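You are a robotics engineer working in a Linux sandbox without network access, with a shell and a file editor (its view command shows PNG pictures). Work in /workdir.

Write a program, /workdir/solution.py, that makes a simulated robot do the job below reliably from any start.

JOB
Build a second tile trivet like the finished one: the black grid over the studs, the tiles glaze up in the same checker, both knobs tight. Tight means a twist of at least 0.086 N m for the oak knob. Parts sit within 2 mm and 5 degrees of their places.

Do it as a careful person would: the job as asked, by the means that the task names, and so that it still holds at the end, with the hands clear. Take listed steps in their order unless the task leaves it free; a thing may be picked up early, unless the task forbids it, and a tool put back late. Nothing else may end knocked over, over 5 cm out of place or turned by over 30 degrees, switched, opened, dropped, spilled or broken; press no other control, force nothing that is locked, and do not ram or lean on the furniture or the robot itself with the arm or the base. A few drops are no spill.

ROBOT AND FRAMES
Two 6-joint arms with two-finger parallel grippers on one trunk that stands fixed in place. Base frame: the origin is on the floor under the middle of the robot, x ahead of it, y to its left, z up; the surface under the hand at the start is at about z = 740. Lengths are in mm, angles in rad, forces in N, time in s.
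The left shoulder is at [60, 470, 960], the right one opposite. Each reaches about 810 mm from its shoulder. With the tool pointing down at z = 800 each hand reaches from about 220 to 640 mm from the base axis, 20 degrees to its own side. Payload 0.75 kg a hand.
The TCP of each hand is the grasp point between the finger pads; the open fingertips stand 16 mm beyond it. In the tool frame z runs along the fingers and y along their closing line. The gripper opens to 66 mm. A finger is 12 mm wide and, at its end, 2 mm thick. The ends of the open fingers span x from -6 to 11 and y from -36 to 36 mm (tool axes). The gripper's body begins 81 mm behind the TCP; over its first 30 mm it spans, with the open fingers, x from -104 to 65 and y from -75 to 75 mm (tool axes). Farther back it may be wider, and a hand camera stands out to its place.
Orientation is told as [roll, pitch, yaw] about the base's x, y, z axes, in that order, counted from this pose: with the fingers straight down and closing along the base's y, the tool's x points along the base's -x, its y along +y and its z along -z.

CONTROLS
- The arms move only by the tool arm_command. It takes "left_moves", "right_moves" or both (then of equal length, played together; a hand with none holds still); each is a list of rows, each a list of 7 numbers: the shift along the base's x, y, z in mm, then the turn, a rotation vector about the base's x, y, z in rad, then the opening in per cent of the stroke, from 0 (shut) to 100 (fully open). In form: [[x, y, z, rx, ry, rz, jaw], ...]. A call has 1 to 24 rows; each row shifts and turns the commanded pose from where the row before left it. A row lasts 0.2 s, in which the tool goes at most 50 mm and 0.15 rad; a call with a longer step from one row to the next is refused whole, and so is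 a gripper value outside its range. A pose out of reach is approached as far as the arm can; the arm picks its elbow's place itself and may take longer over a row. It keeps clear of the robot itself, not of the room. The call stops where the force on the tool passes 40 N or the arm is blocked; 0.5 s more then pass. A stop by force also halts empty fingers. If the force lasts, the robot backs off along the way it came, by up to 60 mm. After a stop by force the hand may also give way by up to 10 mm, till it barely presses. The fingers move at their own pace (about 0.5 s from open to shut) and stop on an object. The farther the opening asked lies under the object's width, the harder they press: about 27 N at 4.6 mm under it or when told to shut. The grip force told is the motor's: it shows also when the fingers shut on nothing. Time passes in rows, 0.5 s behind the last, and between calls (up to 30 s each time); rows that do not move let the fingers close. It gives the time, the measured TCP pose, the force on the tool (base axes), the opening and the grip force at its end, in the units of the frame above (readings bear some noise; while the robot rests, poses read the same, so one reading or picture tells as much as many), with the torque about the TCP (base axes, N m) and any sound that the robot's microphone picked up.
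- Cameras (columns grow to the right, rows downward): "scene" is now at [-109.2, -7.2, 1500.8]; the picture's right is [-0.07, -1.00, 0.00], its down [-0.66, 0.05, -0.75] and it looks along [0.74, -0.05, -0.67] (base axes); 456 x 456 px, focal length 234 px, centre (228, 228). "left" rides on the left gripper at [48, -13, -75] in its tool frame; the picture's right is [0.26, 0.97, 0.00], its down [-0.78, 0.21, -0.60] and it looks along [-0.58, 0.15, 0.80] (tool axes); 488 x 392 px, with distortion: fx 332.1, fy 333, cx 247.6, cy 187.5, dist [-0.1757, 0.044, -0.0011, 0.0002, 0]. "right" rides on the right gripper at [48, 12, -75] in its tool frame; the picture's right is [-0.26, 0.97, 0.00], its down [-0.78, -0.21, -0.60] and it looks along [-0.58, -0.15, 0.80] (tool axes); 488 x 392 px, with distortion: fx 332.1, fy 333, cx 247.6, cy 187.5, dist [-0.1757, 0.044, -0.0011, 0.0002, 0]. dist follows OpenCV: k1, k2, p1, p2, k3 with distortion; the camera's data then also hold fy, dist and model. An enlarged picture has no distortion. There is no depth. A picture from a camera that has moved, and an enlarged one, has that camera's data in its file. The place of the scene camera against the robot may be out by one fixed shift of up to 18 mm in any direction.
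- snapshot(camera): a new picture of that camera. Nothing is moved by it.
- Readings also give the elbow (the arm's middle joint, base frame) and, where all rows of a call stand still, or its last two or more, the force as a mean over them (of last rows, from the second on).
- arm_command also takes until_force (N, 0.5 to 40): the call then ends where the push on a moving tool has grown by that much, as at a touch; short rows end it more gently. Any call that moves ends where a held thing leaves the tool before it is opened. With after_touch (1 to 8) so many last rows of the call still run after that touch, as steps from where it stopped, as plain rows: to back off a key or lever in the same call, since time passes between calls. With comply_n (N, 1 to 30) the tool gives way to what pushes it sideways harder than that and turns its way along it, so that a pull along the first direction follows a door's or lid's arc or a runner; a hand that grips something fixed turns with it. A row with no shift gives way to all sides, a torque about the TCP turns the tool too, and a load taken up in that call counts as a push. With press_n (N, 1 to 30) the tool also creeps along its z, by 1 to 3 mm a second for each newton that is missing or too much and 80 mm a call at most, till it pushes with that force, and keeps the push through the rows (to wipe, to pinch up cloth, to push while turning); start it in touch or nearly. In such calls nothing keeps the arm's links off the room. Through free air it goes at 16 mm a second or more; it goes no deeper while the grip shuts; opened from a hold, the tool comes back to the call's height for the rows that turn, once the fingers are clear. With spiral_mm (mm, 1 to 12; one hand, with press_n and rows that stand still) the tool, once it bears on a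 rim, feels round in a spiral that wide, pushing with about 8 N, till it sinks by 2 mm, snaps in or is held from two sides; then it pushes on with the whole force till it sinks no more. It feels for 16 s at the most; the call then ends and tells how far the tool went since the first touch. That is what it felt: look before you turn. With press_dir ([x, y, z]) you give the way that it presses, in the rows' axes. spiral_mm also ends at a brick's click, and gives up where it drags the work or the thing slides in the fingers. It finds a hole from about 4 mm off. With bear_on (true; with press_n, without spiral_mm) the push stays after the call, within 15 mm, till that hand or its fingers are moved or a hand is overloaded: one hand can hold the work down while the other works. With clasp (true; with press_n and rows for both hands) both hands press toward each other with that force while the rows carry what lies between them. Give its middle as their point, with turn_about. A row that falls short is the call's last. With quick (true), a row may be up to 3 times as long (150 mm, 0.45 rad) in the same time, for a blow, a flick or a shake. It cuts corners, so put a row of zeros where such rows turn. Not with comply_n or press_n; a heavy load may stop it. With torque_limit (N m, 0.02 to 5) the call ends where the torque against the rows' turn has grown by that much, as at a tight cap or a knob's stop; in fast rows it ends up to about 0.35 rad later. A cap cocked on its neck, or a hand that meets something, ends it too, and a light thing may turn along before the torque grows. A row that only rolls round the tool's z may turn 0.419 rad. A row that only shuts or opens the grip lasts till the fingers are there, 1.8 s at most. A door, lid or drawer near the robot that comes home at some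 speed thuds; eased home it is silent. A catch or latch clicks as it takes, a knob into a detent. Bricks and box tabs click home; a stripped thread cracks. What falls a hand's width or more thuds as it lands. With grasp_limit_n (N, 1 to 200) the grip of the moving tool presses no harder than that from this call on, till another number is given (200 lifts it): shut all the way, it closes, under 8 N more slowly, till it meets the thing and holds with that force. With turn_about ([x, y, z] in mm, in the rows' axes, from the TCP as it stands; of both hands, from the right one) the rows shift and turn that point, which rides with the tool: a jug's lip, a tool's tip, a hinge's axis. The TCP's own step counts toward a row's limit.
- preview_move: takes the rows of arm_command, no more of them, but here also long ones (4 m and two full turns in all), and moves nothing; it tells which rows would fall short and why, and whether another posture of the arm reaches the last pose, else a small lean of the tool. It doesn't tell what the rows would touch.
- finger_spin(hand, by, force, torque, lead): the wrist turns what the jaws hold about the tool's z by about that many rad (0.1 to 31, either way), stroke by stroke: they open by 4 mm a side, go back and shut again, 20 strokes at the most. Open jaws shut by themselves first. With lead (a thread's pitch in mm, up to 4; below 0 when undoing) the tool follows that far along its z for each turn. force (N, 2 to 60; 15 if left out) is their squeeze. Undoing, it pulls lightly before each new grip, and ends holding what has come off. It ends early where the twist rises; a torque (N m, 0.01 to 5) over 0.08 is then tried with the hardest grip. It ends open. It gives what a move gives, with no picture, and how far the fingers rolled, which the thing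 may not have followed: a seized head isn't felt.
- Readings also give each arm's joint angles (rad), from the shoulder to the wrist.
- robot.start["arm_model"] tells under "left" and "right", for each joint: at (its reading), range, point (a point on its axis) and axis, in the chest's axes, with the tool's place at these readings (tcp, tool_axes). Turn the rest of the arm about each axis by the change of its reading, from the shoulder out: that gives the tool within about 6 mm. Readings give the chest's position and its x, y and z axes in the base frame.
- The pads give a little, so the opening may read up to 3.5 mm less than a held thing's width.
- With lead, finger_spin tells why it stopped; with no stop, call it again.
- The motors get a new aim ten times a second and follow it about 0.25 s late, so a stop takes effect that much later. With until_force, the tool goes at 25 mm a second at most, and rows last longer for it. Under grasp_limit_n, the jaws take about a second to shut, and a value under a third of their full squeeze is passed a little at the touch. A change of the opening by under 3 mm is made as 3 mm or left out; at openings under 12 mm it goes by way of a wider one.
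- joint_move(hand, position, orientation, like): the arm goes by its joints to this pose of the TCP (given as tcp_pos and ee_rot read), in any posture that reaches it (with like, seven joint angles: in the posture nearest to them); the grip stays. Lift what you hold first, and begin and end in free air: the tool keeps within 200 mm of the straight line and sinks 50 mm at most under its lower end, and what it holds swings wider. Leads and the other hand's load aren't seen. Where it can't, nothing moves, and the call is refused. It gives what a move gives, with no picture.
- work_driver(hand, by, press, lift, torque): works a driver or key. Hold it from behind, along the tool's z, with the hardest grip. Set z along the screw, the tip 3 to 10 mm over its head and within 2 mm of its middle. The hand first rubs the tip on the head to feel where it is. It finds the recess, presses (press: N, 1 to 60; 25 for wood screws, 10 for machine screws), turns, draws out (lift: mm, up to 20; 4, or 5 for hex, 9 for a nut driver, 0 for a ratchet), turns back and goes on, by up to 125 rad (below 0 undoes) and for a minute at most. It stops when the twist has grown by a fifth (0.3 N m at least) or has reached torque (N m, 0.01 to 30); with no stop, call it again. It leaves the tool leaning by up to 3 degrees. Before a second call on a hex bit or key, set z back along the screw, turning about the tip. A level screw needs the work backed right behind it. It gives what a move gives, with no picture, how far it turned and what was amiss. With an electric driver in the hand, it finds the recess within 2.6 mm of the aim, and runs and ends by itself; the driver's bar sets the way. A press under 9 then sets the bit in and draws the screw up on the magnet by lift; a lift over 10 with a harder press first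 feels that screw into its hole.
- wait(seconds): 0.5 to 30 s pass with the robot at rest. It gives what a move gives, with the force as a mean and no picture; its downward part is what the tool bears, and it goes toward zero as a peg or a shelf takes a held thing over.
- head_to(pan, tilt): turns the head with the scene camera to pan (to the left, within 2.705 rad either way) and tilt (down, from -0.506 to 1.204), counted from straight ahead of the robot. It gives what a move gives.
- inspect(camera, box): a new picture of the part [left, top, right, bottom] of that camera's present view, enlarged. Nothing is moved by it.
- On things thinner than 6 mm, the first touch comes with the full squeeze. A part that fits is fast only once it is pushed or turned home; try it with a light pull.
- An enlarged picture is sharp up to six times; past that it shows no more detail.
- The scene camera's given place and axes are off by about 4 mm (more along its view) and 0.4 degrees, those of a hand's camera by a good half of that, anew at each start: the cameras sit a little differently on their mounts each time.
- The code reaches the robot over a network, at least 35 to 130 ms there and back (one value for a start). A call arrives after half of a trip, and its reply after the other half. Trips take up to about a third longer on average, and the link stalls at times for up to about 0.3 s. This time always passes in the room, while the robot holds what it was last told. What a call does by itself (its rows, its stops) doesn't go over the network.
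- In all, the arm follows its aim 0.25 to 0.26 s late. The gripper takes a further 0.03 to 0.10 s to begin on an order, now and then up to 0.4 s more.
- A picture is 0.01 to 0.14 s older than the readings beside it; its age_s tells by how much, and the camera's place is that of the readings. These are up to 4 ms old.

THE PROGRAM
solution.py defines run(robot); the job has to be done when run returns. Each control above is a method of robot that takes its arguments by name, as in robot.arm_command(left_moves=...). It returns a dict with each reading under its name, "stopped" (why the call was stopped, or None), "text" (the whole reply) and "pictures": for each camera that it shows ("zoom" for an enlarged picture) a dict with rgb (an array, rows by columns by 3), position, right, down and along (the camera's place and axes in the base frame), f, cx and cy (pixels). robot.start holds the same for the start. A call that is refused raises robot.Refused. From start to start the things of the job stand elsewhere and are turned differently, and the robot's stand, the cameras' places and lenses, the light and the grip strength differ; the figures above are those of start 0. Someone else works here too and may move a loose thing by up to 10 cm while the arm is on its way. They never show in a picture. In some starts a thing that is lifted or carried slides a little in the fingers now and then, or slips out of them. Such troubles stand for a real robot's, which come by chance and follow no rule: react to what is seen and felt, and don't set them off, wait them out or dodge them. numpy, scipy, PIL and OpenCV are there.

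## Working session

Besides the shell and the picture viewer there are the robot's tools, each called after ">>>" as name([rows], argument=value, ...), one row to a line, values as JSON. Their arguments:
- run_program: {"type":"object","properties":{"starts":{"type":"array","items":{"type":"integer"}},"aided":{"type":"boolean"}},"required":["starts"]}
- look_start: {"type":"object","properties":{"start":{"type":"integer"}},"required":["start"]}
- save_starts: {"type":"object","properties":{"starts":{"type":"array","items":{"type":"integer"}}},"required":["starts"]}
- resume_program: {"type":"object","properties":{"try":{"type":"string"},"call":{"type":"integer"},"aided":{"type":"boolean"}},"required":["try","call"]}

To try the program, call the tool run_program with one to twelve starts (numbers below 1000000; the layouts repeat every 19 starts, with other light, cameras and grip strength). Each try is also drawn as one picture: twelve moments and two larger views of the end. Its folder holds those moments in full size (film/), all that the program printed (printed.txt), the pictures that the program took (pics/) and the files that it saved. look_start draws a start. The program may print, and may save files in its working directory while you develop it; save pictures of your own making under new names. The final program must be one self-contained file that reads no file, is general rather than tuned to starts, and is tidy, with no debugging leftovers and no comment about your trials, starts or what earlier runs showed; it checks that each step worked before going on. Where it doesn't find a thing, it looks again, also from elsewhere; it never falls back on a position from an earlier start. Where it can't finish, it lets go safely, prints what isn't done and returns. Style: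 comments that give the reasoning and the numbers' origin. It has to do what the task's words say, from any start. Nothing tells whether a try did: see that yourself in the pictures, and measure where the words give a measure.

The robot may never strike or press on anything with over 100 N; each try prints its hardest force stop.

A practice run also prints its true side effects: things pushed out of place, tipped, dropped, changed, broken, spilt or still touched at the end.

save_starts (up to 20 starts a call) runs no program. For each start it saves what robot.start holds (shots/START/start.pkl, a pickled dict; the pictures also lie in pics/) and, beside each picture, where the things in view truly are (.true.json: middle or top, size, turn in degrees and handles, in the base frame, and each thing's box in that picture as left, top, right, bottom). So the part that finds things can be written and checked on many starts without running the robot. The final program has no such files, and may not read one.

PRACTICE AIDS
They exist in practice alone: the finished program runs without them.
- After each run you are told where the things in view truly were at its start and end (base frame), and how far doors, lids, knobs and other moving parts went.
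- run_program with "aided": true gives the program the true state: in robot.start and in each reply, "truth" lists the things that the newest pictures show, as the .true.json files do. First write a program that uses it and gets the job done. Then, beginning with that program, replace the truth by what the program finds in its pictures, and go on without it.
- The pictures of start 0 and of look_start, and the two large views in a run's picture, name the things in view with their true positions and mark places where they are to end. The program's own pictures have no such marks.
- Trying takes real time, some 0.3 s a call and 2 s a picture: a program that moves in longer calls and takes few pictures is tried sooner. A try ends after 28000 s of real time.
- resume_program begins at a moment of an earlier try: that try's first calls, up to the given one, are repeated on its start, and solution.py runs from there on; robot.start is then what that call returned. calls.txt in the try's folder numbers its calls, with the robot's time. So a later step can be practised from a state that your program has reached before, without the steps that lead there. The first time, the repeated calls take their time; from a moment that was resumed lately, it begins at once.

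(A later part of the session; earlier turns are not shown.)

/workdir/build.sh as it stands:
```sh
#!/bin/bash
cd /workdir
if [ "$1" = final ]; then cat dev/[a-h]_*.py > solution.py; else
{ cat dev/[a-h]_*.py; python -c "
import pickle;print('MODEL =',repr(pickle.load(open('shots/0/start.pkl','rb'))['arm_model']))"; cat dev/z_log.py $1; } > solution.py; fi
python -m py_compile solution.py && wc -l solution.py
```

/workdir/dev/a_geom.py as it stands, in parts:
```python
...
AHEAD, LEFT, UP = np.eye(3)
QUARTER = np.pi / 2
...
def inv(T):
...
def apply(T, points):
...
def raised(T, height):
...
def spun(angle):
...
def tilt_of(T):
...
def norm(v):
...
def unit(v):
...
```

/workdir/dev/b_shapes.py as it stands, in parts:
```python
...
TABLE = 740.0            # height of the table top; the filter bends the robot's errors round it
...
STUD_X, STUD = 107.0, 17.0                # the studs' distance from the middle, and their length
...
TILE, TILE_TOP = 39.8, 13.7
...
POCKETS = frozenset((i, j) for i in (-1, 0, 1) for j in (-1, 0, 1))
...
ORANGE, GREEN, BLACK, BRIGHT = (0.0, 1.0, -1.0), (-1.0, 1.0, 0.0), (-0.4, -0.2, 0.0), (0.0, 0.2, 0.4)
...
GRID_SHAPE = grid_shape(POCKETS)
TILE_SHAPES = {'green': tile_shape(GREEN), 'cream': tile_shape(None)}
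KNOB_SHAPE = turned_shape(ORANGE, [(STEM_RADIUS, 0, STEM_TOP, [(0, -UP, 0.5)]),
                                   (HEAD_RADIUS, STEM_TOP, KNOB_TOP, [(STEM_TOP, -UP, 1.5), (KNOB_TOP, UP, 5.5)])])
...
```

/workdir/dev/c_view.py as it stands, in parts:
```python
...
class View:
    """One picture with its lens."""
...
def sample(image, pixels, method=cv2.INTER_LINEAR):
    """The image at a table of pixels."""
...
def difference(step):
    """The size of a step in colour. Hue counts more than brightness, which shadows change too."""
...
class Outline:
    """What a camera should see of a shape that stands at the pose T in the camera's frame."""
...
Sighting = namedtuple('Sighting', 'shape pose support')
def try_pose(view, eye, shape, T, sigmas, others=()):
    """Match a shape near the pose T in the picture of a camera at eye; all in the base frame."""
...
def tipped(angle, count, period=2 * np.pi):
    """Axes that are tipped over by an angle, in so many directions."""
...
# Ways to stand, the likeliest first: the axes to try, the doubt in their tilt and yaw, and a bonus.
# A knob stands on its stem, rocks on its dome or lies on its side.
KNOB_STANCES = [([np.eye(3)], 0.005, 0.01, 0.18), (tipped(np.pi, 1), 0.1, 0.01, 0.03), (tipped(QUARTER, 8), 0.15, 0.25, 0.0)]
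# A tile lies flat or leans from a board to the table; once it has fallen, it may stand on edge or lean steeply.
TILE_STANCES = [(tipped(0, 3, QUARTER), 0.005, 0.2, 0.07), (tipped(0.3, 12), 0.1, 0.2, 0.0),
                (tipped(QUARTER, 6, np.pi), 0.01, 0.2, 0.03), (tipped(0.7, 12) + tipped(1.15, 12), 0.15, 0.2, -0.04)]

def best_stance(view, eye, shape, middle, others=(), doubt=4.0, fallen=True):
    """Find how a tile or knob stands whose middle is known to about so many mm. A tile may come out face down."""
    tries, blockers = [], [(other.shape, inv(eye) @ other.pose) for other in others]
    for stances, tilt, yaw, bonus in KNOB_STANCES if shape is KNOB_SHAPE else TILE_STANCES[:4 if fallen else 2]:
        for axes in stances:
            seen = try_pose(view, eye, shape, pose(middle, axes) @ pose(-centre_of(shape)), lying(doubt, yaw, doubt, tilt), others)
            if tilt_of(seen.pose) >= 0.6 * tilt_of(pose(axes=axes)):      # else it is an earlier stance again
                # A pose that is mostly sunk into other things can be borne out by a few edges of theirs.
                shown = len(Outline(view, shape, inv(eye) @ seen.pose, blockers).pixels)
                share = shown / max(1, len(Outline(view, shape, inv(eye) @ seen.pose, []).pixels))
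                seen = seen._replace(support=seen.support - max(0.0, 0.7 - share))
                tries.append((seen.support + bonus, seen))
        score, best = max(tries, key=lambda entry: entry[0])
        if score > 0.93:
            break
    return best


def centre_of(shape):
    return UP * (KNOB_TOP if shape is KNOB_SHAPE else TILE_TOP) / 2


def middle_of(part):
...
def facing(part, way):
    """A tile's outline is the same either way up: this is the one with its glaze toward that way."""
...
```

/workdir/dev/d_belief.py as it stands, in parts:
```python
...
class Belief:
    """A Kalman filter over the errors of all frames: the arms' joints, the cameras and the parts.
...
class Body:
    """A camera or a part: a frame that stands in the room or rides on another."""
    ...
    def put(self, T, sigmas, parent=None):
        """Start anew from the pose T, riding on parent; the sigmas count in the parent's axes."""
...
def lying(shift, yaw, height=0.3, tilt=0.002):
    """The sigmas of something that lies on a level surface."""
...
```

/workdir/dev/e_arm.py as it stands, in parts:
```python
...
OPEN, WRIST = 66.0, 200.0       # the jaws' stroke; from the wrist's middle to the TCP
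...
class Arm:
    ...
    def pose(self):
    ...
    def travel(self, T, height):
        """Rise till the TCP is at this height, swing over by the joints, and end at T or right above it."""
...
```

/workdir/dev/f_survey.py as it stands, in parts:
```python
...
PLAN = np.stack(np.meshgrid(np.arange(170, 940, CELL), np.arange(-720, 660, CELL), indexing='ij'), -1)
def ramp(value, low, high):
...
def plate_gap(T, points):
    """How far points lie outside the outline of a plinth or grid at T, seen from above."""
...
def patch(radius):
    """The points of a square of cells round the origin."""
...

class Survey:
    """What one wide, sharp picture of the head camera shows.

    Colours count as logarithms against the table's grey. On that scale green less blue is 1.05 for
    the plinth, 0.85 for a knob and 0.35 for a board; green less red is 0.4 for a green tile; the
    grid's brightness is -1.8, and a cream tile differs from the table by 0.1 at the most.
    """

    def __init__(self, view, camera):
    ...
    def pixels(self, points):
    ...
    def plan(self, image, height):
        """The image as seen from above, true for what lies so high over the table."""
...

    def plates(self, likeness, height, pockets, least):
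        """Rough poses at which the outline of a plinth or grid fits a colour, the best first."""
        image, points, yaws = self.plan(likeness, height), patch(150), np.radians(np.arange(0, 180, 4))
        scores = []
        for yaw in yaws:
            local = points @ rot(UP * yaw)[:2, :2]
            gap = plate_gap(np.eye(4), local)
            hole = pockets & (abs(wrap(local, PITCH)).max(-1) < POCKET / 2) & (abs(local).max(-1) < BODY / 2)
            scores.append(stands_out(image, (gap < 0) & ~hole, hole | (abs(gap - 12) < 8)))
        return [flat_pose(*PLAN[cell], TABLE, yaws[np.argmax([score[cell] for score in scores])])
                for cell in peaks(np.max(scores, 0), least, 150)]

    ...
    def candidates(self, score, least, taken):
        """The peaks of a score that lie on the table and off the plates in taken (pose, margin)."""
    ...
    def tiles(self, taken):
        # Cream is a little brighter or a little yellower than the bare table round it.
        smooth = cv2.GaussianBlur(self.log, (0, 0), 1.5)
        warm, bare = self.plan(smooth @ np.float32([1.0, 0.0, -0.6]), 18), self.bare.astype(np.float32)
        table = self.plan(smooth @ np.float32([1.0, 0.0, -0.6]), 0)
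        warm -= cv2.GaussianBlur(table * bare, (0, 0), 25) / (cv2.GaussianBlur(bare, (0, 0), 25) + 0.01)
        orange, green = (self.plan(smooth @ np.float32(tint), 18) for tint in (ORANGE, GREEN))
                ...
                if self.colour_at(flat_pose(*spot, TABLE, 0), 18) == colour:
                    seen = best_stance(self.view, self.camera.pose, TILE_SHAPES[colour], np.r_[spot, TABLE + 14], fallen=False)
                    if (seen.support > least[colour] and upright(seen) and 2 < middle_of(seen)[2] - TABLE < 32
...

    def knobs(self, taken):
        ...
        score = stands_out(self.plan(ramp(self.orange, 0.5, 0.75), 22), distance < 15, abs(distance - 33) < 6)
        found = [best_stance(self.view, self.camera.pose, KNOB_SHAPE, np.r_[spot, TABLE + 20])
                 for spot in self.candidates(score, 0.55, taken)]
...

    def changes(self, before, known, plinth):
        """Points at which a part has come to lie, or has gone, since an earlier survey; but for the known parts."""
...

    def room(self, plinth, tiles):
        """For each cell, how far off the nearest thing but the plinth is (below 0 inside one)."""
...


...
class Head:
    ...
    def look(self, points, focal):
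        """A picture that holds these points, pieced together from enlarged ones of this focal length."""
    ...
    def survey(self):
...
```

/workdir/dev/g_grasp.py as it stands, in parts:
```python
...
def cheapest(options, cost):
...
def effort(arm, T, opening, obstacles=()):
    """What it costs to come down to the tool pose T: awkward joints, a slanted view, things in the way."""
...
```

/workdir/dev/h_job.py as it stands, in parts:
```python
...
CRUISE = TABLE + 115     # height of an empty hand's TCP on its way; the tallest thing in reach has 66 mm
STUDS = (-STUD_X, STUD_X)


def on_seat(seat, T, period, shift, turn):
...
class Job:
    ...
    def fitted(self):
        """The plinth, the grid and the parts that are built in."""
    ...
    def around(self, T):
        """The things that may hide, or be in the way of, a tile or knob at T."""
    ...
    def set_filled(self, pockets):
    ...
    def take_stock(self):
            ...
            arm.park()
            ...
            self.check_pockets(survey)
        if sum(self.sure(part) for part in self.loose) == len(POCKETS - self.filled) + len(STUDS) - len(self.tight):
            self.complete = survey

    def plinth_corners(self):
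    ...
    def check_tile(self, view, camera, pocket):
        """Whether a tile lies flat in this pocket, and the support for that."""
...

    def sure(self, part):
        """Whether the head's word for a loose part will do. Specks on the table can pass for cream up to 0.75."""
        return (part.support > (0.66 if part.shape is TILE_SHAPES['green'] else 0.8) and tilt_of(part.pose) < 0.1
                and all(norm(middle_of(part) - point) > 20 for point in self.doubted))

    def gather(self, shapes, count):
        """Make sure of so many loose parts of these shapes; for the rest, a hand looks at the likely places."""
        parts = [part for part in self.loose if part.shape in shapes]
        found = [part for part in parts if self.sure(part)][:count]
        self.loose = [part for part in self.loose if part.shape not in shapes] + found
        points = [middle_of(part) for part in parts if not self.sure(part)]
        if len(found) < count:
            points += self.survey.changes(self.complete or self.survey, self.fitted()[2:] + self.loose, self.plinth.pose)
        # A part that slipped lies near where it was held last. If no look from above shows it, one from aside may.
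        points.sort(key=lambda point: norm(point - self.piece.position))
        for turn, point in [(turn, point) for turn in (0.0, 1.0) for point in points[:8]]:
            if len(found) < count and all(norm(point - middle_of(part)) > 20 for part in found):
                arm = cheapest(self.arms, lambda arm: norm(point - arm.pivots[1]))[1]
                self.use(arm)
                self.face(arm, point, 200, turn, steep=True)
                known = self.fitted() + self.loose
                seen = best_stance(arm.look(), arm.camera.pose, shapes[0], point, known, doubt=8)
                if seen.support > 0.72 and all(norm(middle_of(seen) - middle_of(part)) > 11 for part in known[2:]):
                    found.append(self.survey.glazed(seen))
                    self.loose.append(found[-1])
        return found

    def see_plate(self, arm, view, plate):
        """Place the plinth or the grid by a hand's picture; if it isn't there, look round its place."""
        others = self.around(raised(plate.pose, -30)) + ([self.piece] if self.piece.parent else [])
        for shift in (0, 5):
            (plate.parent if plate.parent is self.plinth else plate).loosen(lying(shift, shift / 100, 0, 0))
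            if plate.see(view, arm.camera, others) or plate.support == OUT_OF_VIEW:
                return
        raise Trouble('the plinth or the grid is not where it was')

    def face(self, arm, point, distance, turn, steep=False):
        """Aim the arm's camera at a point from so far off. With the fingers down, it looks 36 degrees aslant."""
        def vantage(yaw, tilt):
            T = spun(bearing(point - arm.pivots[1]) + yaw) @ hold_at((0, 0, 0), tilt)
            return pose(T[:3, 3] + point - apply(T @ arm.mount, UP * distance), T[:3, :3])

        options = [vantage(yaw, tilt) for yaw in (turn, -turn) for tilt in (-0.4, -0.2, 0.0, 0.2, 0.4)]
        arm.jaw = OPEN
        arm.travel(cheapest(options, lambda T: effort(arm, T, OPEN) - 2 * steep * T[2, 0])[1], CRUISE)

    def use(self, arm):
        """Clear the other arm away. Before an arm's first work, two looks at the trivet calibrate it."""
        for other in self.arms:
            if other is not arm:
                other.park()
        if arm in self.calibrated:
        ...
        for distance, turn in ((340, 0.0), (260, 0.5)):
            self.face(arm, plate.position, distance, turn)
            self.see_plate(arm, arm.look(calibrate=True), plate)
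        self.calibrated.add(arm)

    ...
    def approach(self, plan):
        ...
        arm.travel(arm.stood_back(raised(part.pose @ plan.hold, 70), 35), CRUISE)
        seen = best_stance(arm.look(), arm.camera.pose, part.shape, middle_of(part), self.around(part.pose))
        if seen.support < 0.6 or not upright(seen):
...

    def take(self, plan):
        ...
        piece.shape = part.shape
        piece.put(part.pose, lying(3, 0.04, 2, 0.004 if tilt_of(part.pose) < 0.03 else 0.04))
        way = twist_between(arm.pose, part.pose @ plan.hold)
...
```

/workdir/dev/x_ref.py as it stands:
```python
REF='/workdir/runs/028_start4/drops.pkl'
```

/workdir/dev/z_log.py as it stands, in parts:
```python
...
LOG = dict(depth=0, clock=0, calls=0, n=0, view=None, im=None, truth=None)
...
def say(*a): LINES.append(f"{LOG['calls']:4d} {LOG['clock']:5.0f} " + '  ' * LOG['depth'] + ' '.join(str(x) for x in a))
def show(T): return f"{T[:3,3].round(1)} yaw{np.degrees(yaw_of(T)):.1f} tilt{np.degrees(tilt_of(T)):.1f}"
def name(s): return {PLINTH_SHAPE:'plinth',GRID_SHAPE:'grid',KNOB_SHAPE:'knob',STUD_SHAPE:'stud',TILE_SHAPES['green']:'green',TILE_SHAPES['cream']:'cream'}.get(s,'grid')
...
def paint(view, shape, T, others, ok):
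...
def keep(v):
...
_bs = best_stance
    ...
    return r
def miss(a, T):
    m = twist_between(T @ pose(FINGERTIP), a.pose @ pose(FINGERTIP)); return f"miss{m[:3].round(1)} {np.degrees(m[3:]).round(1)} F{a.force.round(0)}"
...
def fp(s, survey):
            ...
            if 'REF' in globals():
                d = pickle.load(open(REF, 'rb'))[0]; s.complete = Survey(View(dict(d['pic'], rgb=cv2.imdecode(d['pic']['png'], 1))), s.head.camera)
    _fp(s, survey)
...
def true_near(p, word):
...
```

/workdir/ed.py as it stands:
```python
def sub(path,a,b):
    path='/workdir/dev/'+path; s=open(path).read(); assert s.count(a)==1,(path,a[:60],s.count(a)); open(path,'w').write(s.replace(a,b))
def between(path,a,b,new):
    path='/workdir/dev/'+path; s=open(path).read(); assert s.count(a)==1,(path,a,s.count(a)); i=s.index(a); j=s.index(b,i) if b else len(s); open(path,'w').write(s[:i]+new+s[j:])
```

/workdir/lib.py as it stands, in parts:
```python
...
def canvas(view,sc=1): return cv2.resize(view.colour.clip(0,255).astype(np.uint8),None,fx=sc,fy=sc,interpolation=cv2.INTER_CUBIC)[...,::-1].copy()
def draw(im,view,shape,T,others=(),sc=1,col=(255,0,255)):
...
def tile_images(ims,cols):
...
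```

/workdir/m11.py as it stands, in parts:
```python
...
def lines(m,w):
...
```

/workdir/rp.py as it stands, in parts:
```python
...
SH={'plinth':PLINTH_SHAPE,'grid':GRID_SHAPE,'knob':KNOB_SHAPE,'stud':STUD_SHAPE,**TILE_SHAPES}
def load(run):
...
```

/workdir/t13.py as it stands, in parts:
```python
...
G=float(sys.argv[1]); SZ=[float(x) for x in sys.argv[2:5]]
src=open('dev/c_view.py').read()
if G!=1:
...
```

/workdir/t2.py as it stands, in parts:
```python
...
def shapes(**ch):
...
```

View /workdir/v/a.png

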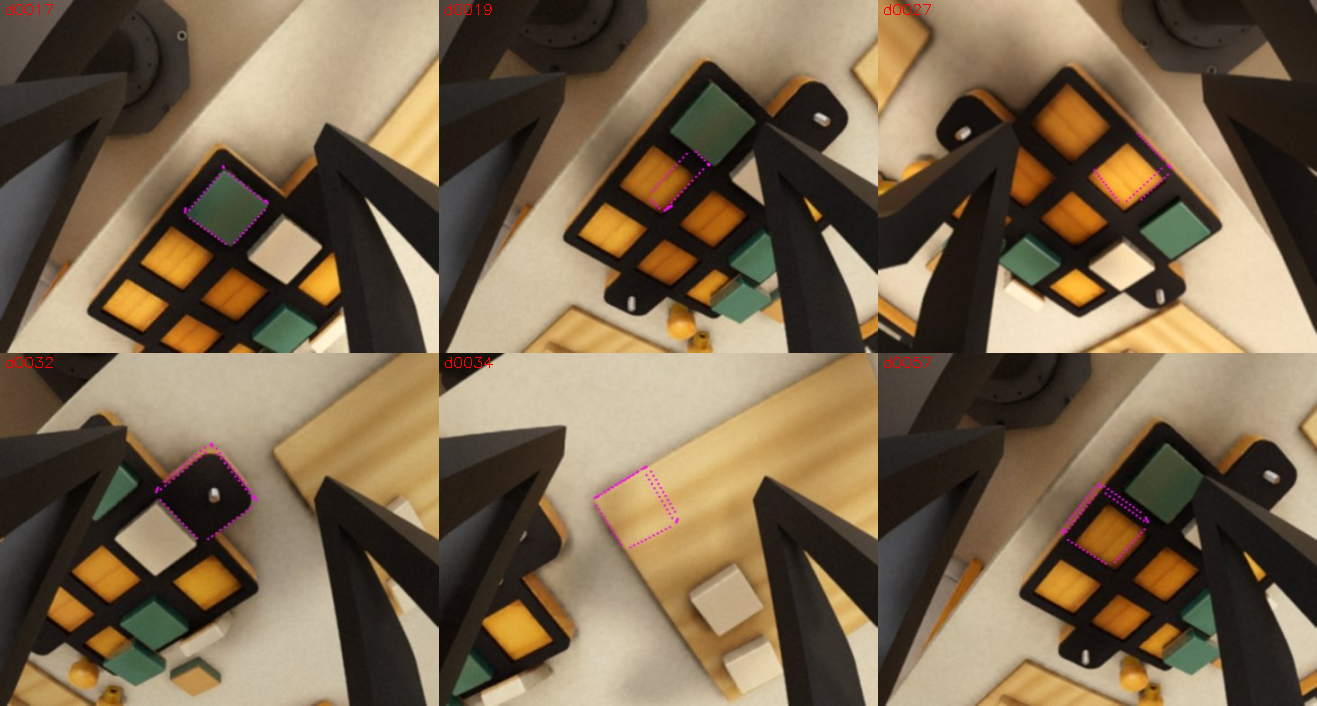

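```bash
cd /workdir && python - <<'E'
from ed import *
between('f_survey.py',"    def changes(self","    def room(self",'''    def changes(self, before, known):
        """Points at which a part has come to lie, or has gone, since an earlier survey; but for the known parts."""
        unexplained = np.ones(self.bright.shape, np.float32)
        for part in known:
            corners = self.pixels(apply(part.pose, np.vstack(part.shape.corners)))
            cv2.fillConvexPoly(unexplained, cv2.convexHull(corners.round().astype(np.int32)), 0)
        now, then = (cv2.GaussianBlur(survey.plan(survey.log, 25), (0, 0), 1.0) for survey in (self, before))
        # Grain and soft shadows stay under 0.15; a thing that has been nudged leaves only thin lines.
        changed = ramp(difference(now - then), 0.12, 0.3) * self.plan(unexplained, 25)
        score = cv2.GaussianBlur(cv2.morphologyEx(changed, cv2.MORPH_OPEN, np.ones((6, 6))), (0, 0), 6)
        score *= score == cv2.dilate(score, np.ones((9, 9)))
        return [np.r_[spot, TABLE + 25] for spot in self.candidates(score, 0.2, [])]

    def along_ray(self, point, heights):
        """The head tells depth poorly: what it sees at a point may lie at these heights over the table as well."""
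        ray = point - self.camera.position
        return [point + ray * (TABLE + height - point[2]) / ray[2] for height in heights]

''')
sub('h_job.py',"self.fitted()[2:] + self.loose, self.plinth.pose)","self.fitted()[2:] + self.loose)")
E
cat > dev/x_look.py <<'E'

def _run(robot):
    job = Job(robot); job.take_stock(); s = job.survey; data = []
    job.set_filled({p for p in POCKETS if job.check_tile(job.head.look(job.plinth_corners(), 1400) if p == min(POCKETS) else LOG['view'], job.head.camera, p)[0]} if 0 else job.filled)
    P = s.changes(job.complete, job.fitted()[2:]); say(np.round(P))
    for arm in job.arms:
        for point in P:
            if cheapest(job.arms, lambda arm: norm(point - arm.pivots[1]))[1] is arm:
                for turn in (0, 1.0):
                    job.use(arm); job.face(arm, point, 200, turn, steep=True); v = arm.look()
                    data.append(dict(pic=keep(v), free=np.packbits(v.free), eye=arm.camera.pose, point=point, turn=turn, truth=LOG['truth'], others=[(name(o.shape), o.pose) for o in job.fitted()]))
    pickle.dump(dict(looks=data, pic=keep(s.view), eye=job.head.camera.pose, plinth=job.plinth.pose), open('looks.pkl', 'wb'))
E
cat dev/x_look.py dev/x_ref.py > /tmp/x.py; ./build.sh /tmp/x.py
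```

```text
2033 solution.py
```

>>> resume_program(try="028_start4", call=363, aided=true)

```text
start 4: the program ran to its end; ended at 725 s after 67 calls; force stops 0; side effects: none; picture: runs/030_start4/film.png
truly, at the start (base frame, mm): bare oak plinth middle [473.0, -17.0, 758.0], turned -38.0 degrees; black tile grid middle [433.0, -329.0, 764.0], turned -90.0 degrees; green tile middle [389.0, 334.0, 756.0], turned -92.0 degrees; cream tile middle [381.0, 186.0, 756.0], turned -169.0 degrees; green tile middle [392.0, 260.0, 756.0], turned -85.0 degrees; cream tile middle [470.0, 189.0, 756.0], turned -84.0 degrees; green tile middle [463.0, 337.0, 756.0], turned -89.0 degrees; cream tile middle [466.0, 263.0, 756.0], turned -91.0 degrees; green tile middle [540.0, 266.0, 756.0], turned -88.0 degrees; cream tile middle [543.0, 192.0, 756.0], turned -90.0 degrees; green tile middle [537.0, 340.0, 756.0], turned -86.0 degrees; oak knob middle [361.0, -461.0, 765.0], turned -90.0 degrees; oak knob middle [316.0, -521.0, 756.0], turned 115.0 degrees; tile board middle [466.0, 263.0, 744.0], turned -88.0 degrees; grid board middle [433.0, -329.0, 750.0], turned -90.0 degrees
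truly, at the end (base frame, mm): bare oak plinth middle [360.0, -4.0, 758.0], turned -88.0 degrees; black tile grid middle [361.0, -5.0, 762.0], turned 92.0 degrees; green tile middle [417.0, -3.0, 766.0], turned 2.0 degrees; cream tile middle [358.0, 51.0, 766.0], turned -177.0 degrees; green tile middle [515.0, -40.0, 747.0], turned 180.0 degrees; cream tile middle [470.0, 197.0, 756.0], turned -173.0 degrees; green tile middle [302.0, 49.0, 766.0], turned 92.0 degrees; cream tile middle [457.0, 20.0, 760.0], turned 92.0 degrees; green tile middle [439.0, -47.0, 772.0], turned -88.0 degrees; cream tile middle [540.0, 193.0, 756.0], turned 1.0 degrees; green tile middle [537.0, 340.0, 756.0], turned -86.0 degrees; oak knob middle [487.0, -142.0, 753.0], turned -137.0 degrees; oak knob middle [430.0, -115.0, 756.0], turned 28.0 degrees; tile board middle [466.0, 263.0, 744.0], turned -88.0 degrees; blue t-shirt middle [647.0, 555.0, 784.0], its own corners (two of the hem, then the upper outer ends) [[759.0, 558.0, 743.0], [645.0, 555.0, 741.0], [747.0, 626.0, 741.0], [723.0, 495.0, 741.0]], the middle of its top edge [524.0, 586.0, 743.0], 12% lying open; finished tile trivet middle [750.0, -41.0, 769.0], turned -93.0 degrees
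  64   725 EXC ^^^^^^^^^^^^^^^^^^^^^
  File "solution.py", line 1409, in face
    arm.travel(cheapest(options,
  64   725 cpu 21
```

```bash
cd /workdir && echo "REF='/workdir/runs/027_start22/drops.pkl'" > dev/x_ref.py; cat dev/x_look.py dev/x_ref.py > /tmp/x.py; ./build.sh /tmp/x.py
```

```text
2033 solution.py
```

>>> resume_program(try="027_start22", call=373, aided=true)

```text
start 22: the program ran to its end; ended at 745 s after 97 calls; force stops 0; side effects: none; picture: runs/031_start22/film.png
truly, at the start (base frame, mm): bare oak plinth middle [432.0, -78.0, 758.0], turned 135.0 degrees; black tile grid middle [419.0, -399.0, 764.0], turned -92.0 degrees; green tile middle [366.0, 272.0, 756.0], turned -94.0 degrees; cream tile middle [366.0, 124.0, 756.0], turned -89.0 degrees; green tile middle [366.0, 198.0, 756.0], turned -87.0 degrees; cream tile middle [440.0, 124.0, 756.0], turned -86.0 degrees; green tile middle [440.0, 272.0, 756.0], turned -91.0 degrees; cream tile middle [440.0, 198.0, 756.0], turned -93.0 degrees; green tile middle [514.0, 199.0, 756.0], turned -90.0 degrees; cream tile middle [514.0, 125.0, 756.0], turned -92.0 degrees; green tile middle [514.0, 273.0, 756.0], turned -88.0 degrees; oak knob middle [352.0, -564.0, 756.0], turned -106.0 degrees; oak knob middle [452.0, -570.0, 756.0], turned 17.0 degrees; grid board middle [419.0, -399.0, 750.0], turned -92.0 degrees; tile board middle [440.0, 198.0, 744.0], turned -90.0 degrees
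truly, at the end (base frame, mm): bare oak plinth middle [360.0, -54.0, 758.0], turned 89.0 degrees; black tile grid middle [359.0, -55.0, 762.0], turned 89.0 degrees; green tile middle [440.0, -35.0, 772.0], turned 14.0 degrees; cream tile middle [360.0, 2.0, 766.0], turned 179.0 degrees; green tile middle [417.0, -2.0, 786.0], turned -93.0 degrees; cream tile middle [435.0, 42.0, 760.0], turned 89.0 degrees; green tile middle [305.0, 3.0, 766.0], turned 89.0 degrees; cream tile middle [304.0, -54.0, 766.0], turned -91.0 degrees; green tile middle [515.0, 198.0, 756.0], turned -90.0 degrees; cream tile middle [515.0, 124.0, 756.0], turned -92.0 degrees; green tile middle [406.0, 6.0, 772.0], turned -91.0 degrees; oak knob middle [408.0, -60.0, 773.0], turned 104.0 degrees; tile board middle [441.0, 198.0, 744.0], turned -90.0 degrees; grid board middle [419.0, -399.0, 750.0], turned -92.0 degrees
  94   745 cpu 14
```

```bash
cd /workdir && grep -A16 "take_stock:" runs/030_start4/log.txt | cut -c1-100 | tr '\n' ' ' | sed 's/  */ /g'; echo; tail -5 runs/030_start4/log.txt | cut -c1-150; python - <<'E'
from lib import *
D=pickle.load(open('runs/031_start22/looks.pkl','rb')); ims=[]
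for d in D['looks']:
    v=View(dict(d['pic'],rgb=cv2.imdecode(d['pic']['png'],1))); im=canvas(v); u=v.pixels(apply(inv(d['eye']),d['point'])); cv2.circle(im,tuple(int(x) for x in u),4,(255,0,255),-1)
    ims.append(im[90:310,120:380]); 
print([d['point'].round().tolist() for d in D['looks'][::2]])
cv2.imwrite('v/a.png',tile_images(ims,6))
E
```

```text
 11 590 take_stock: edge 254.0 on True filled 2 loose c[477 202 745]0.99 g[546 346 746]0.97 c[549 11 590 [[ 416. -4. 765.] [ 424. -34. 765.] [ 420. -94. 765.] [ 492. -38. 765.] [ 532. 264. 765.] [ 390. 258. 765.] [ 458. 332. 765.] [ 386. 330. 765.] [ 460. 260. 765.] [ 472. -140. 765.] [ 380. 186. 765.] [ 416. 70. 765.] [ 312. -506. 765.] [ 362. -452. 765.] [ 334. 12. 765.] [ 302. 14. 765.] 
  File "solution.py", line 821, in travel
    raise Trouble(f'the {self.side} arm does not reach')
<run_path>.Trouble: the left arm does not reach

  64   725 cpu 21
[[356.0, 196.0, 765.0], [426.0, 266.0, 765.0], [356.0, 266.0, 765.0], [422.0, 194.0, 765.0], [496.0, 268.0, 765.0], [354.0, 122.0, 765.0], [424.0, 124.0, 765.0], [266.0, 26.0, 765.0], [310.0, 44.0, 765.0], [440.0, 32.0, 765.0], [398.0, 42.0, 765.0], [408.0, -50.0, 765.0], [440.0, -558.0, 765.0], [270.0, -84.0, 765.0], [424.0, -122.0, 765.0], [308.0, -120.0, 765.0], [266.0, -22.0, 765.0]]
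```

View /workdir/v/a.png

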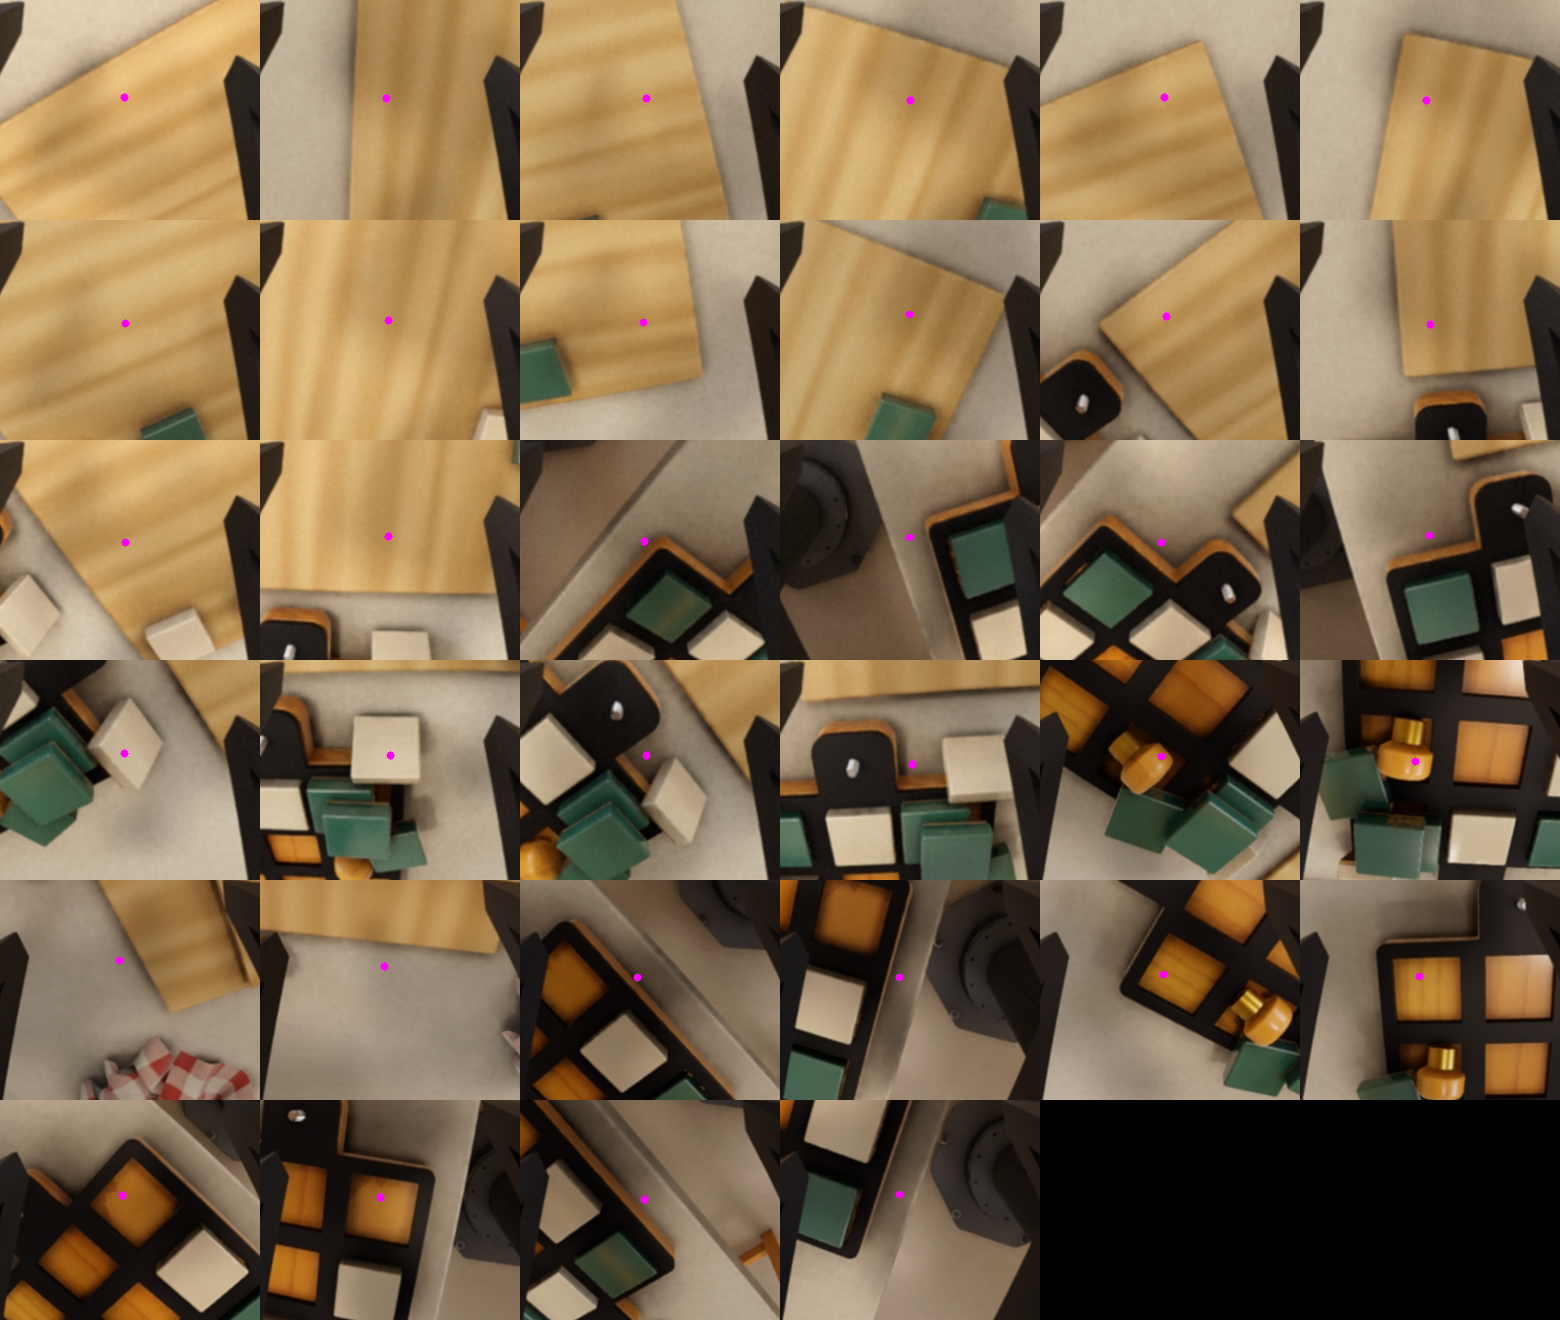

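```bash
cd /workdir && python - <<'E'
from ed import *
between('f_survey.py',"class Survey:","    def plates(",'''class Colours:
    """A picture's colours, as logarithms against the grey of the table, which is seen at the given spots.

    On that scale green less blue is 1.05 for the plinth, 0.85 for a knob, 0.5 for a tile's bare
    underside and 0.35 for a board; green less red is 0.4 for a green tile; the grid's brightness
    is -1.8, and a cream tile differs from the table by 0.1 at the most.
    """

    def __init__(self, view, camera, spots):
        self.view, self.camera = view, camera
        pixels = self.pixels(np.pad(spots, ((0, 0), (0, 1)), constant_values=TABLE))[None, ::5]
        table = sample(view.log, pixels)[sample(view.free, pixels, cv2.INTER_NEAREST) > 0]
        table = table if len(table) else view.log.reshape(-1, 3)
        self.log = view.log - np.median(table[table[:, 2] >= np.percentile(table[:, 2], 55)], 0)
        self.orange, self.green = self.log @ np.float32(ORANGE), self.log @ np.float32(GREEN)
        self.bright = self.log[..., 1].copy()

    def pixels(self, points):
        return self.view.pixels(apply(inv(self.camera.pose), points))

    def kinds(self, points, slack=0.0):
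        """Which of a table of points show each material. Slack allows for sheen and for light from the wood nearby."""
        orange, green, bright = (sample(image, self.pixels(points)) for image in (self.orange, self.green, self.bright))
        return {'green': (green > 0.15 - slack) & (bright > -1.3 - 2 * slack) & (orange > -0.15 - slack),
                'cream': (abs(orange) < 0.22 + slack) & (abs(green) < 0.12 + slack / 2) & (bright > -0.5 - 4 * slack),
                'clay': (abs(orange - 0.5) < 0.15 + slack) & (green < -0.1), 'oak': orange > 0.65}

    def colour_at(self, T, height, radius=10):
        """The material that fills a square so high over the pose T; None if it is mixed."""
        kinds = self.kinds(apply(T @ pose(UP * height), np.pad(patch(radius), ((0, 0), (0, 0), (0, 1)))))
        return next((kind for kind, mask in kinds.items() if mask.mean() > 0.82), None)

    def glazed(self, tile):
        """Give a tile that was found by its outline the glaze and the upper side that explain its faces best.

        Pockets and corners of boards have such outlines too, so the support falls by what stays unexplained.
        """
        steps = np.linspace(-0.4, 0.4, 7)
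        block = np.stack(np.meshgrid(steps, steps, steps), -1).reshape(-1, 3)
        ray = unit(apply(inv(tile.pose), self.camera.position) - centre_of(tile.shape))
        normals = np.sign(ray) * np.eye(3)      # of the three faces that show
        points = (block * (1 - abs(normals[:, None])) + normals[:, None] / 2) * (TILE, TILE, TILE_TOP) + centre_of(tile.shape)
        kinds, areas = self.kinds(apply(tile.pose, points), 0.1), abs(ray) * (TILE_TOP, TILE_TOP, TILE)
        options = []
        for colour, shape in TILE_SHAPES.items():
            for face, side in ((colour, 1), ('clay', -1)):
                share = np.average([*kinds[colour][:2].mean(1), kinds[face][2].mean()], weights=areas)
                turned = facing(tile, tile.pose[:3, :3] @ normals[2] * side)
                options.append(Sighting(shape, turned.pose, tile.support - max(0.0, 0.85 - share) + 0.01 * share))
        return max(options, key=lambda option: option.support)


class Survey(Colours):
    """What one wide, sharp picture of the head camera shows."""

    def __init__(self, view, camera):
        super().__init__(view, camera, PLAN[(abs(PLAN - (510, 0)) < (190, 500)).all(-1)])
        orange, green, bright = (self.plan(cv2.GaussianBlur(image, (0, 0), 1.5), 0)
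                                 for image in (self.orange, self.green, self.bright))
        self.bare = (abs(orange) < 0.18) & (abs(green) < 0.12) & (bright > -0.7)
        # The table begins where most of the strip ahead of the robot has its colour for 20 mm on end.
        share = (self.bare & (bright > -0.2))[:, abs(PLAN[0, :, 1]) < 300].mean(1)
        self.edge = PLAN[np.argmax(np.minimum.reduce([share[k:k - 10] for k in range(10)]) > 0.5), 0, 0]

    def plan(self, image, height, shift=np.eye(4)):
        """The image as seen from above, true for what lies so high over the table."""
        return sample(image, self.pixels(apply(shift, np.dstack([PLAN, np.full(PLAN.shape[:2], TABLE + height)]))))

    def table_near(self, point):
        return PLAN[self.bare & (PLAN[..., 0] > self.edge + 10) & (norm(PLAN - point[:2]) < 180)]

''')
between('f_survey.py',"    def changes(self","    def along_ray(",'''    def changes(self, before, shift, known):
        """Points at which a part has come to lie, or has gone, since an earlier survey; but for the known parts.

        The shift takes the trivet back to where it stood then.
        """
        unexplained = np.ones(self.bright.shape, np.float32)
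        for part in known:
            corners = self.pixels(apply(part.pose, np.vstack(part.shape.corners)))
            cv2.fillConvexPoly(unexplained, cv2.convexHull(corners.round().astype(np.int32)), 0)
        steps = [difference(cv2.GaussianBlur(self.plan(self.log, 25) - before.plan(before.log, 25, T), (0, 0), 1.0))
                 for T in (np.eye(4), shift)]
        # Grain and soft shadows stay under 0.15; a thing that has been nudged leaves only thin lines.
        changed = ramp(np.minimum(*steps), 0.12, 0.3) * self.plan(unexplained, 25)
        score = cv2.GaussianBlur(cv2.morphologyEx(changed, cv2.MORPH_OPEN, np.ones((4, 4))), (0, 0), 6)
        score *= score == cv2.dilate(score, np.ones((9, 9)))
        return [np.r_[spot, TABLE + 25] for spot in self.candidates(score, 0.2, [])]

''')
between('c_view.py',"def best_stance(","def centre_of(",'''def best_stance(view, eye, shape, stances, middles, others=(), doubt=4.0, judge=lambda seen: seen):
    """Find how a tile or knob stands whose middle lies within about so many mm of one of these points."""
    tries, blockers = [], [(other.shape, inv(eye) @ other.pose) for other in others]
    for group, tilt, yaw, bonus in stances:
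        for start in (pose(middle, axes) @ pose(-centre_of(shape)) for middle in middles for axes in group):
            seen = try_pose(view, eye, shape, start, lying(doubt, yaw, doubt, tilt), others)
            if tilt_of(seen.pose) >= 0.6 * tilt_of(start):      # else it is an earlier stance again
                # A pose that is mostly sunk into other things can be borne out by a few edges of theirs.
                shown, whole = (len(Outline(view, shape, inv(eye) @ seen.pose, hiding).pixels) for hiding in (blockers, []))
                seen = judge(seen._replace(support=seen.support - max(0.0, 0.7 - shown / max(1, whole))))
                tries.append((seen.support + bonus, seen))
        score, best = max(tries, key=lambda entry: entry[0])
        if score > 0.93:
            break
    return best


def stances_of(shape):
    return KNOB_STANCES if shape is KNOB_SHAPE else TILE_STANCES


''')
sub('f_survey.py',"TILE_SHAPES[colour], np.r_[spot, TABLE + 14], fallen=False)","TILE_SHAPES[colour], TILE_STANCES[:2], [np.r_[spot, TABLE + 14]])")
sub('f_survey.py',"KNOB_SHAPE, np.r_[spot, TABLE + 20])","KNOB_SHAPE, KNOB_STANCES, [np.r_[spot, TABLE + 20]])")
E
cat > t10.py <<'E'
from lib import *
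from rp import SH
import multiprocessing as mp
def cam(T): return Body(Belief(),T,[1]*6)
def V(p): return View(dict(p,rgb=cv2.imdecode(p['png'],1)))
def one(a):
    run,k=a; D=pickle.load(open(f'runs/{run}/looks.pkl','rb')); S=Survey(V(D['pic']),cam(D['eye'])); d=D['looks'][k]
    v=V(d['pic']); v.free=np.unpackbits(d['free'])[:v.free.size].reshape(v.free.shape)
    C=Colours(v,cam(d['eye']),S.table_near(d['point'])); others=[Sighting(SH[n],T,1) for n,T in d['others']]
    pl=[t for t in d['truth'] if 'plinth' in t['name']]; off=np.r_[others[0].pose[:2,3]-pl[0]['centre'][:2],0] if pl else 0
    out=[]; im=canvas(v)
    for shape,word in ((TILE_SHAPES['cream'],' tile'),(KNOB_SHAPE,'knob')):
        t0=time.time()
        f=best_stance(v,d['eye'],shape,stances_of(shape),S.along_ray(d['point'],(11,25,39)),others,7,C.glazed if shape is not KNOB_SHAPE else lambda s:s)
        tr=[t for t in d['truth'] if t['name'].endswith(word)]; t=min(tr,key=lambda t:norm(t['centre']+off-middle_of(f)),default=None)
        near=min([norm(t['centre']+off-d['point']) for t in tr if all(norm(t['centre']+off-o.pose[:3,3])>12 for o in others[2:])],default=999)
        e=norm(t['centre']+off-middle_of(f)) if t else 999
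        if f.support>0.55 or near<40: out.append(f"{word} near{near:.0f} s{f.support:.2f} e{e:.0f} {'g' if f.shape is TILE_SHAPES['green'] else 'c'} t{np.degrees(tilt_of(f.pose)):.0f}/{t and t['tilt']} {time.time()-t0:.0f}s")
        if f.support>0.55: draw(im,v,shape,inv(d['eye'])@f.pose)
    return k,out,im[70:330,100:400]
if __name__=='__main__':
    run=sys.argv[1]; n=len(pickle.load(open(f'runs/{run}/looks.pkl','rb'))['looks']); ims=[]
    for k,out,im in mp.Pool(2).map(one,[(run,k) for k in (eval(sys.argv[2]) if len(sys.argv)>2 else range(n))]):
        if out: print(k,' | '.join(out)); ims.append(im)
    cv2.imwrite('v/a.png',tile_images(ims,5))
E
export OMP_NUM_THREADS=1 OPENBLAS_NUM_THREADS=1; time python t10.py 031_start22
```

```text
0  tile near160 s0.57 e171 c t111/59 10s
2  tile near116 s0.57 e131 c t16/0 8s
3  tile near116 s0.59 e134 c t167/0 9s
4  tile near176 s0.69 e188 c t169/0 8s
5  tile near176 s0.71 e183 c t162/0 9s
6  tile near94 s0.64 e81 c t109/0 10s
8  tile near78 s0.69 e87 c t162/0 10s
10  tile near118 s0.75 e107 c t169/59 9s
11  tile near118 s0.75 e110 c t180/59 9s
12  tile near88 s0.66 e56 c t163/0 10s
13  tile near88 s0.65 e88 c t90/59 10s
15 knob near170 s0.55 e143 c t102/72 1s
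17  tile near106 s0.68 e41 g t0/0 9s
18  tile near8 s0.93 e4 c t58/59 8s
19  tile near8 s1.01 e4 c t42/59 9s
20  tile near38 s0.36 e20 g t90/0 7s
21  tile near38 s0.47 e40 c t38/59 9s
22  tile near39 s0.05 e39 g t180/0 7s | knob near15 s0.64 e8 c t95/72 1s
23  tile near39 s-0.03 e26 g t0/0 6s | knob near15 s0.63 e4 c t93/72 1s
26  tile near166 s0.67 e57 c t108/0 9s
27 knob near144 s0.58 e126 c t97/72 1s
28 knob near61 s0.61 e60 c t74/72 1s
29  tile near87 s0.64 e85 g t170/0 6s
30 knob near119 s0.62 e114 c t82/72 1s
31  tile near160 s0.76 e58 g t180/0 6s
33  tile near147 s0.71 e50 c t90/0 9s
real	3m6.005s
user	5m32.131s
sys	0m0.858s
```

```bash
cd /workdir && python t10.py 031_start22 "[4,10,18,19,20,22,23,31,33,28]" >/dev/null
```

```text
(no output)
```

View /workdir/v/a.png

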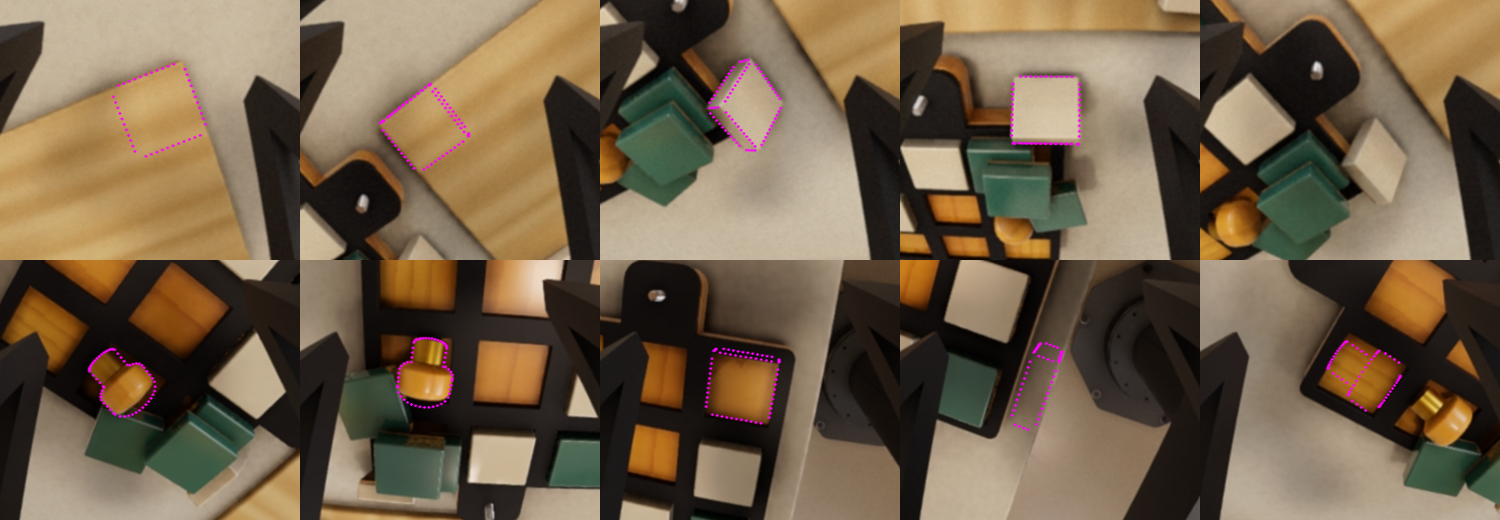

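```bash
cd /workdir && python - <<'E'
from ed import *
sub('c_view.py',"(tipped(QUARTER, 8), 0.15, 0.25, 0.0)]","(tipped(1.3, 8), 0.12, 0.25, 0.0)]")
sub('c_view.py',"# A knob stands on its stem, rocks on its dome or lies on its side.","# A knob stands on its stem, rocks on its dome, or lies on the rims of its head and stem.")
sub('h_job.py',"STUDS = (-STUD_X, STUD_X)\n","STUDS = (-STUD_X, STUD_X)\nStock = namedtuple('Stock', 'survey plinth loose')\n")
sub('h_job.py',"""        if sum(self.sure(part) for part in self.loose) == len(POCKETS - self.filled) + len(STUDS) - len(self.tight):
            self.complete = survey
""","""        wanted = len(POCKETS - self.filled) + len(STUDS) - len(self.tight)
        if self.complete is None or sum(self.sure(part) for part in self.loose) >= wanted:
            self.complete = Stock(survey, self.plinth.pose, list(self.loose))
""")
between('h_job.py',"    def sure(self","    def see_plate(",'''    def sure(self, part):
        """Whether the head's word for a loose part will do. Specks on the table can pass for cream up to 0.75."""
        middle = middle_of(part)
        return (part.support > (0.66 if part.shape is TILE_SHAPES['green'] else 0.8) and tilt_of(part.pose) < 0.1
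                and plate_gap(self.plinth.pose, middle) > 35 and all(norm(middle - point) > 20 for point in self.doubted))

    def likely_places(self, parts):
        """Where the parts that the head isn't sure of may be, the likeliest first."""
        then = self.complete
        points = [middle_of(part) for part in parts if not self.sure(part)]
        points += self.survey.changes(then.survey, then.plinth @ inv(self.plinth.pose), self.fitted()[2:] + self.loose)
        # A part that slipped lies near where it was held last; where one lay before, there is likely nothing now.
        return sorted(points, key=lambda point: norm(point - self.piece.position)
                      + 300 * any(norm(point - middle_of(part)) < 22 for part in then.loose))

    def look_closer(self, shape, point, turn):
        """Look from a hand for a tile or knob that the head saw at a point; None if no new one is there."""
        arm = cheapest(self.arms, lambda arm: norm(point - arm.pivots[1]))[1]
        self.use(arm)
        if not self.face(arm, point, 200, turn, steep=True):
            return None
        view, known = arm.look(), self.fitted() + self.loose
        judge = (lambda seen: seen) if shape is KNOB_SHAPE else Colours(view, arm.camera, self.survey.table_near(point)).glazed
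        seen = best_stance(view, arm.camera.pose, shape, stances_of(shape), self.survey.along_ray(point, (11, 25, 39)), known, 7, judge)
        new = all(norm(middle_of(seen) - middle_of(part)) > 11 for part in known[2:])
        return seen if new and seen.support > (0.72 if shape is KNOB_SHAPE else 0.82) else None

    def gather(self, shapes, count):
        """Make sure of so many loose parts of these shapes: by the head, else by a hand from above, else from aside."""
        parts = [part for part in self.loose if part.shape in shapes]
        found = [part for part in parts if self.sure(part)][:count]
        self.loose = [part for part in self.loose if part.shape not in shapes] + found
        points = self.likely_places(parts)[:8] if len(found) < count else []
        for turn, point in [(turn, point) for turn in (0.0, 1.0) for point in points]:
            if len(found) < count and all(norm(point - middle_of(part)) > 12 for part in found):
                seen = self.look_closer(shapes[0], point, turn)
                if seen is not None:
                    found.append(seen)
                    self.loose.append(seen)
        return found

''')
between('h_job.py',"        options = [vantage(yaw, tilt) for yaw","    def use(self",'''        options = [vantage(yaw, tilt) for yaw in (turn, -turn) for tilt in (-0.4, -0.2, 0.0, 0.2, 0.4)]
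        cost, T = cheapest([raised(T, max(0.0, CRUISE - T[2, 3])) for T in options],
                           lambda T: effort(arm, T, OPEN) - 2 * steep * T[2, 0])
        if cost < np.inf:
            arm.jaw = OPEN
            arm.travel(T, CRUISE)
        return cost < np.inf

''')
sub('h_job.py','''"""Aim the arm's camera at a point from so far off. With the fingers down, it looks 36 degrees aslant."""''','''"""Aim the arm's camera at a point from so far off, if it can. With the fingers down, it looks 36 degrees aslant."""''')
sub('h_job.py',"""            self.face(arm, plate.position, distance, turn)
            self.see_plate(arm, arm.look(calibrate=True), plate)
""","""            if self.face(arm, plate.position, distance, turn):
                self.see_plate(arm, arm.look(calibrate=True), plate)
""")
sub('h_job.py',"seen = best_stance(arm.look(), arm.camera.pose, part.shape, middle_of(part), self.around(part.pose))","seen = best_stance(arm.look(), arm.camera.pose, part.shape, stances_of(part.shape), [middle_of(part)], self.around(part.pose))")
sub('h_job.py',"0.004 if tilt_of(part.pose) < 0.03 else 0.04))","0.004 if tilt_of(part.pose) < 0.03 else 0.1))")
between('z_log.py',"def best_stance(","def miss(",'''def best_stance(view, eye, shape, stances, middles, others=(), *a, **k):
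    r = _bs(view, eye, shape, stances, middles, others, *a, **k)
    if view.lens is not None: DUMP.append(dict(pic=keep(view), kind='stance', n=LOG['calls'], free=np.packbits(view.free), eye=eye, shape=name(shape), middles=middles, others=[(name(o.shape), o.pose) for o in others], out=r.pose))
    paint(view, shape, inv(eye) @ r.pose, [(o.shape, inv(eye) @ o.pose) for o in others], r.support > .6)
    if view.lens is not None: say(f"stance {name(r.shape)} {r.support:.2f} off{(middle_of(r)-np.mean(middles,0)).round()}", show(r.pose), true_near(middle_of(r), 'knob' if shape is KNOB_SHAPE else ' tile') or '')
    return r
''')
sub('z_log.py',"d = pickle.load(open(REF, 'rb'))[0]; s.complete = Survey(View(dict(d['pic'], rgb=cv2.imdecode(d['pic']['png'], 1))), s.head.camera)",
 "d = pickle.load(open(REF, 'rb'))[0]; r = Survey(View(dict(d['pic'], rgb=cv2.imdecode(d['pic']['png'], 1))), s.head.camera); tk = [(s.model, 45), (d['plinth'], 10)]\n                P = Body(Belief(), d['plinth'], [1] * 6); P = try_pose(r.view, s.head.camera.pose, GRID_SHAPE, raised(d['plinth'], 20), lying(8, .03)).pose\n                if P[:3, 0] @ s.plinth.pose[:3, 0] < 0: P = P @ spun(np.pi)\n                s.complete = Stock(r, raised(P, -20), r.tiles(tk) + r.knobs(tk)); s.piece.put(s.plinth.pose, [1] * 6)")
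E
echo "REF='/workdir/runs/028_start4/drops.pkl'" > dev/x_ref.py; ./build.sh dev/x_ref.py
```

```text
2076 solution.py
```

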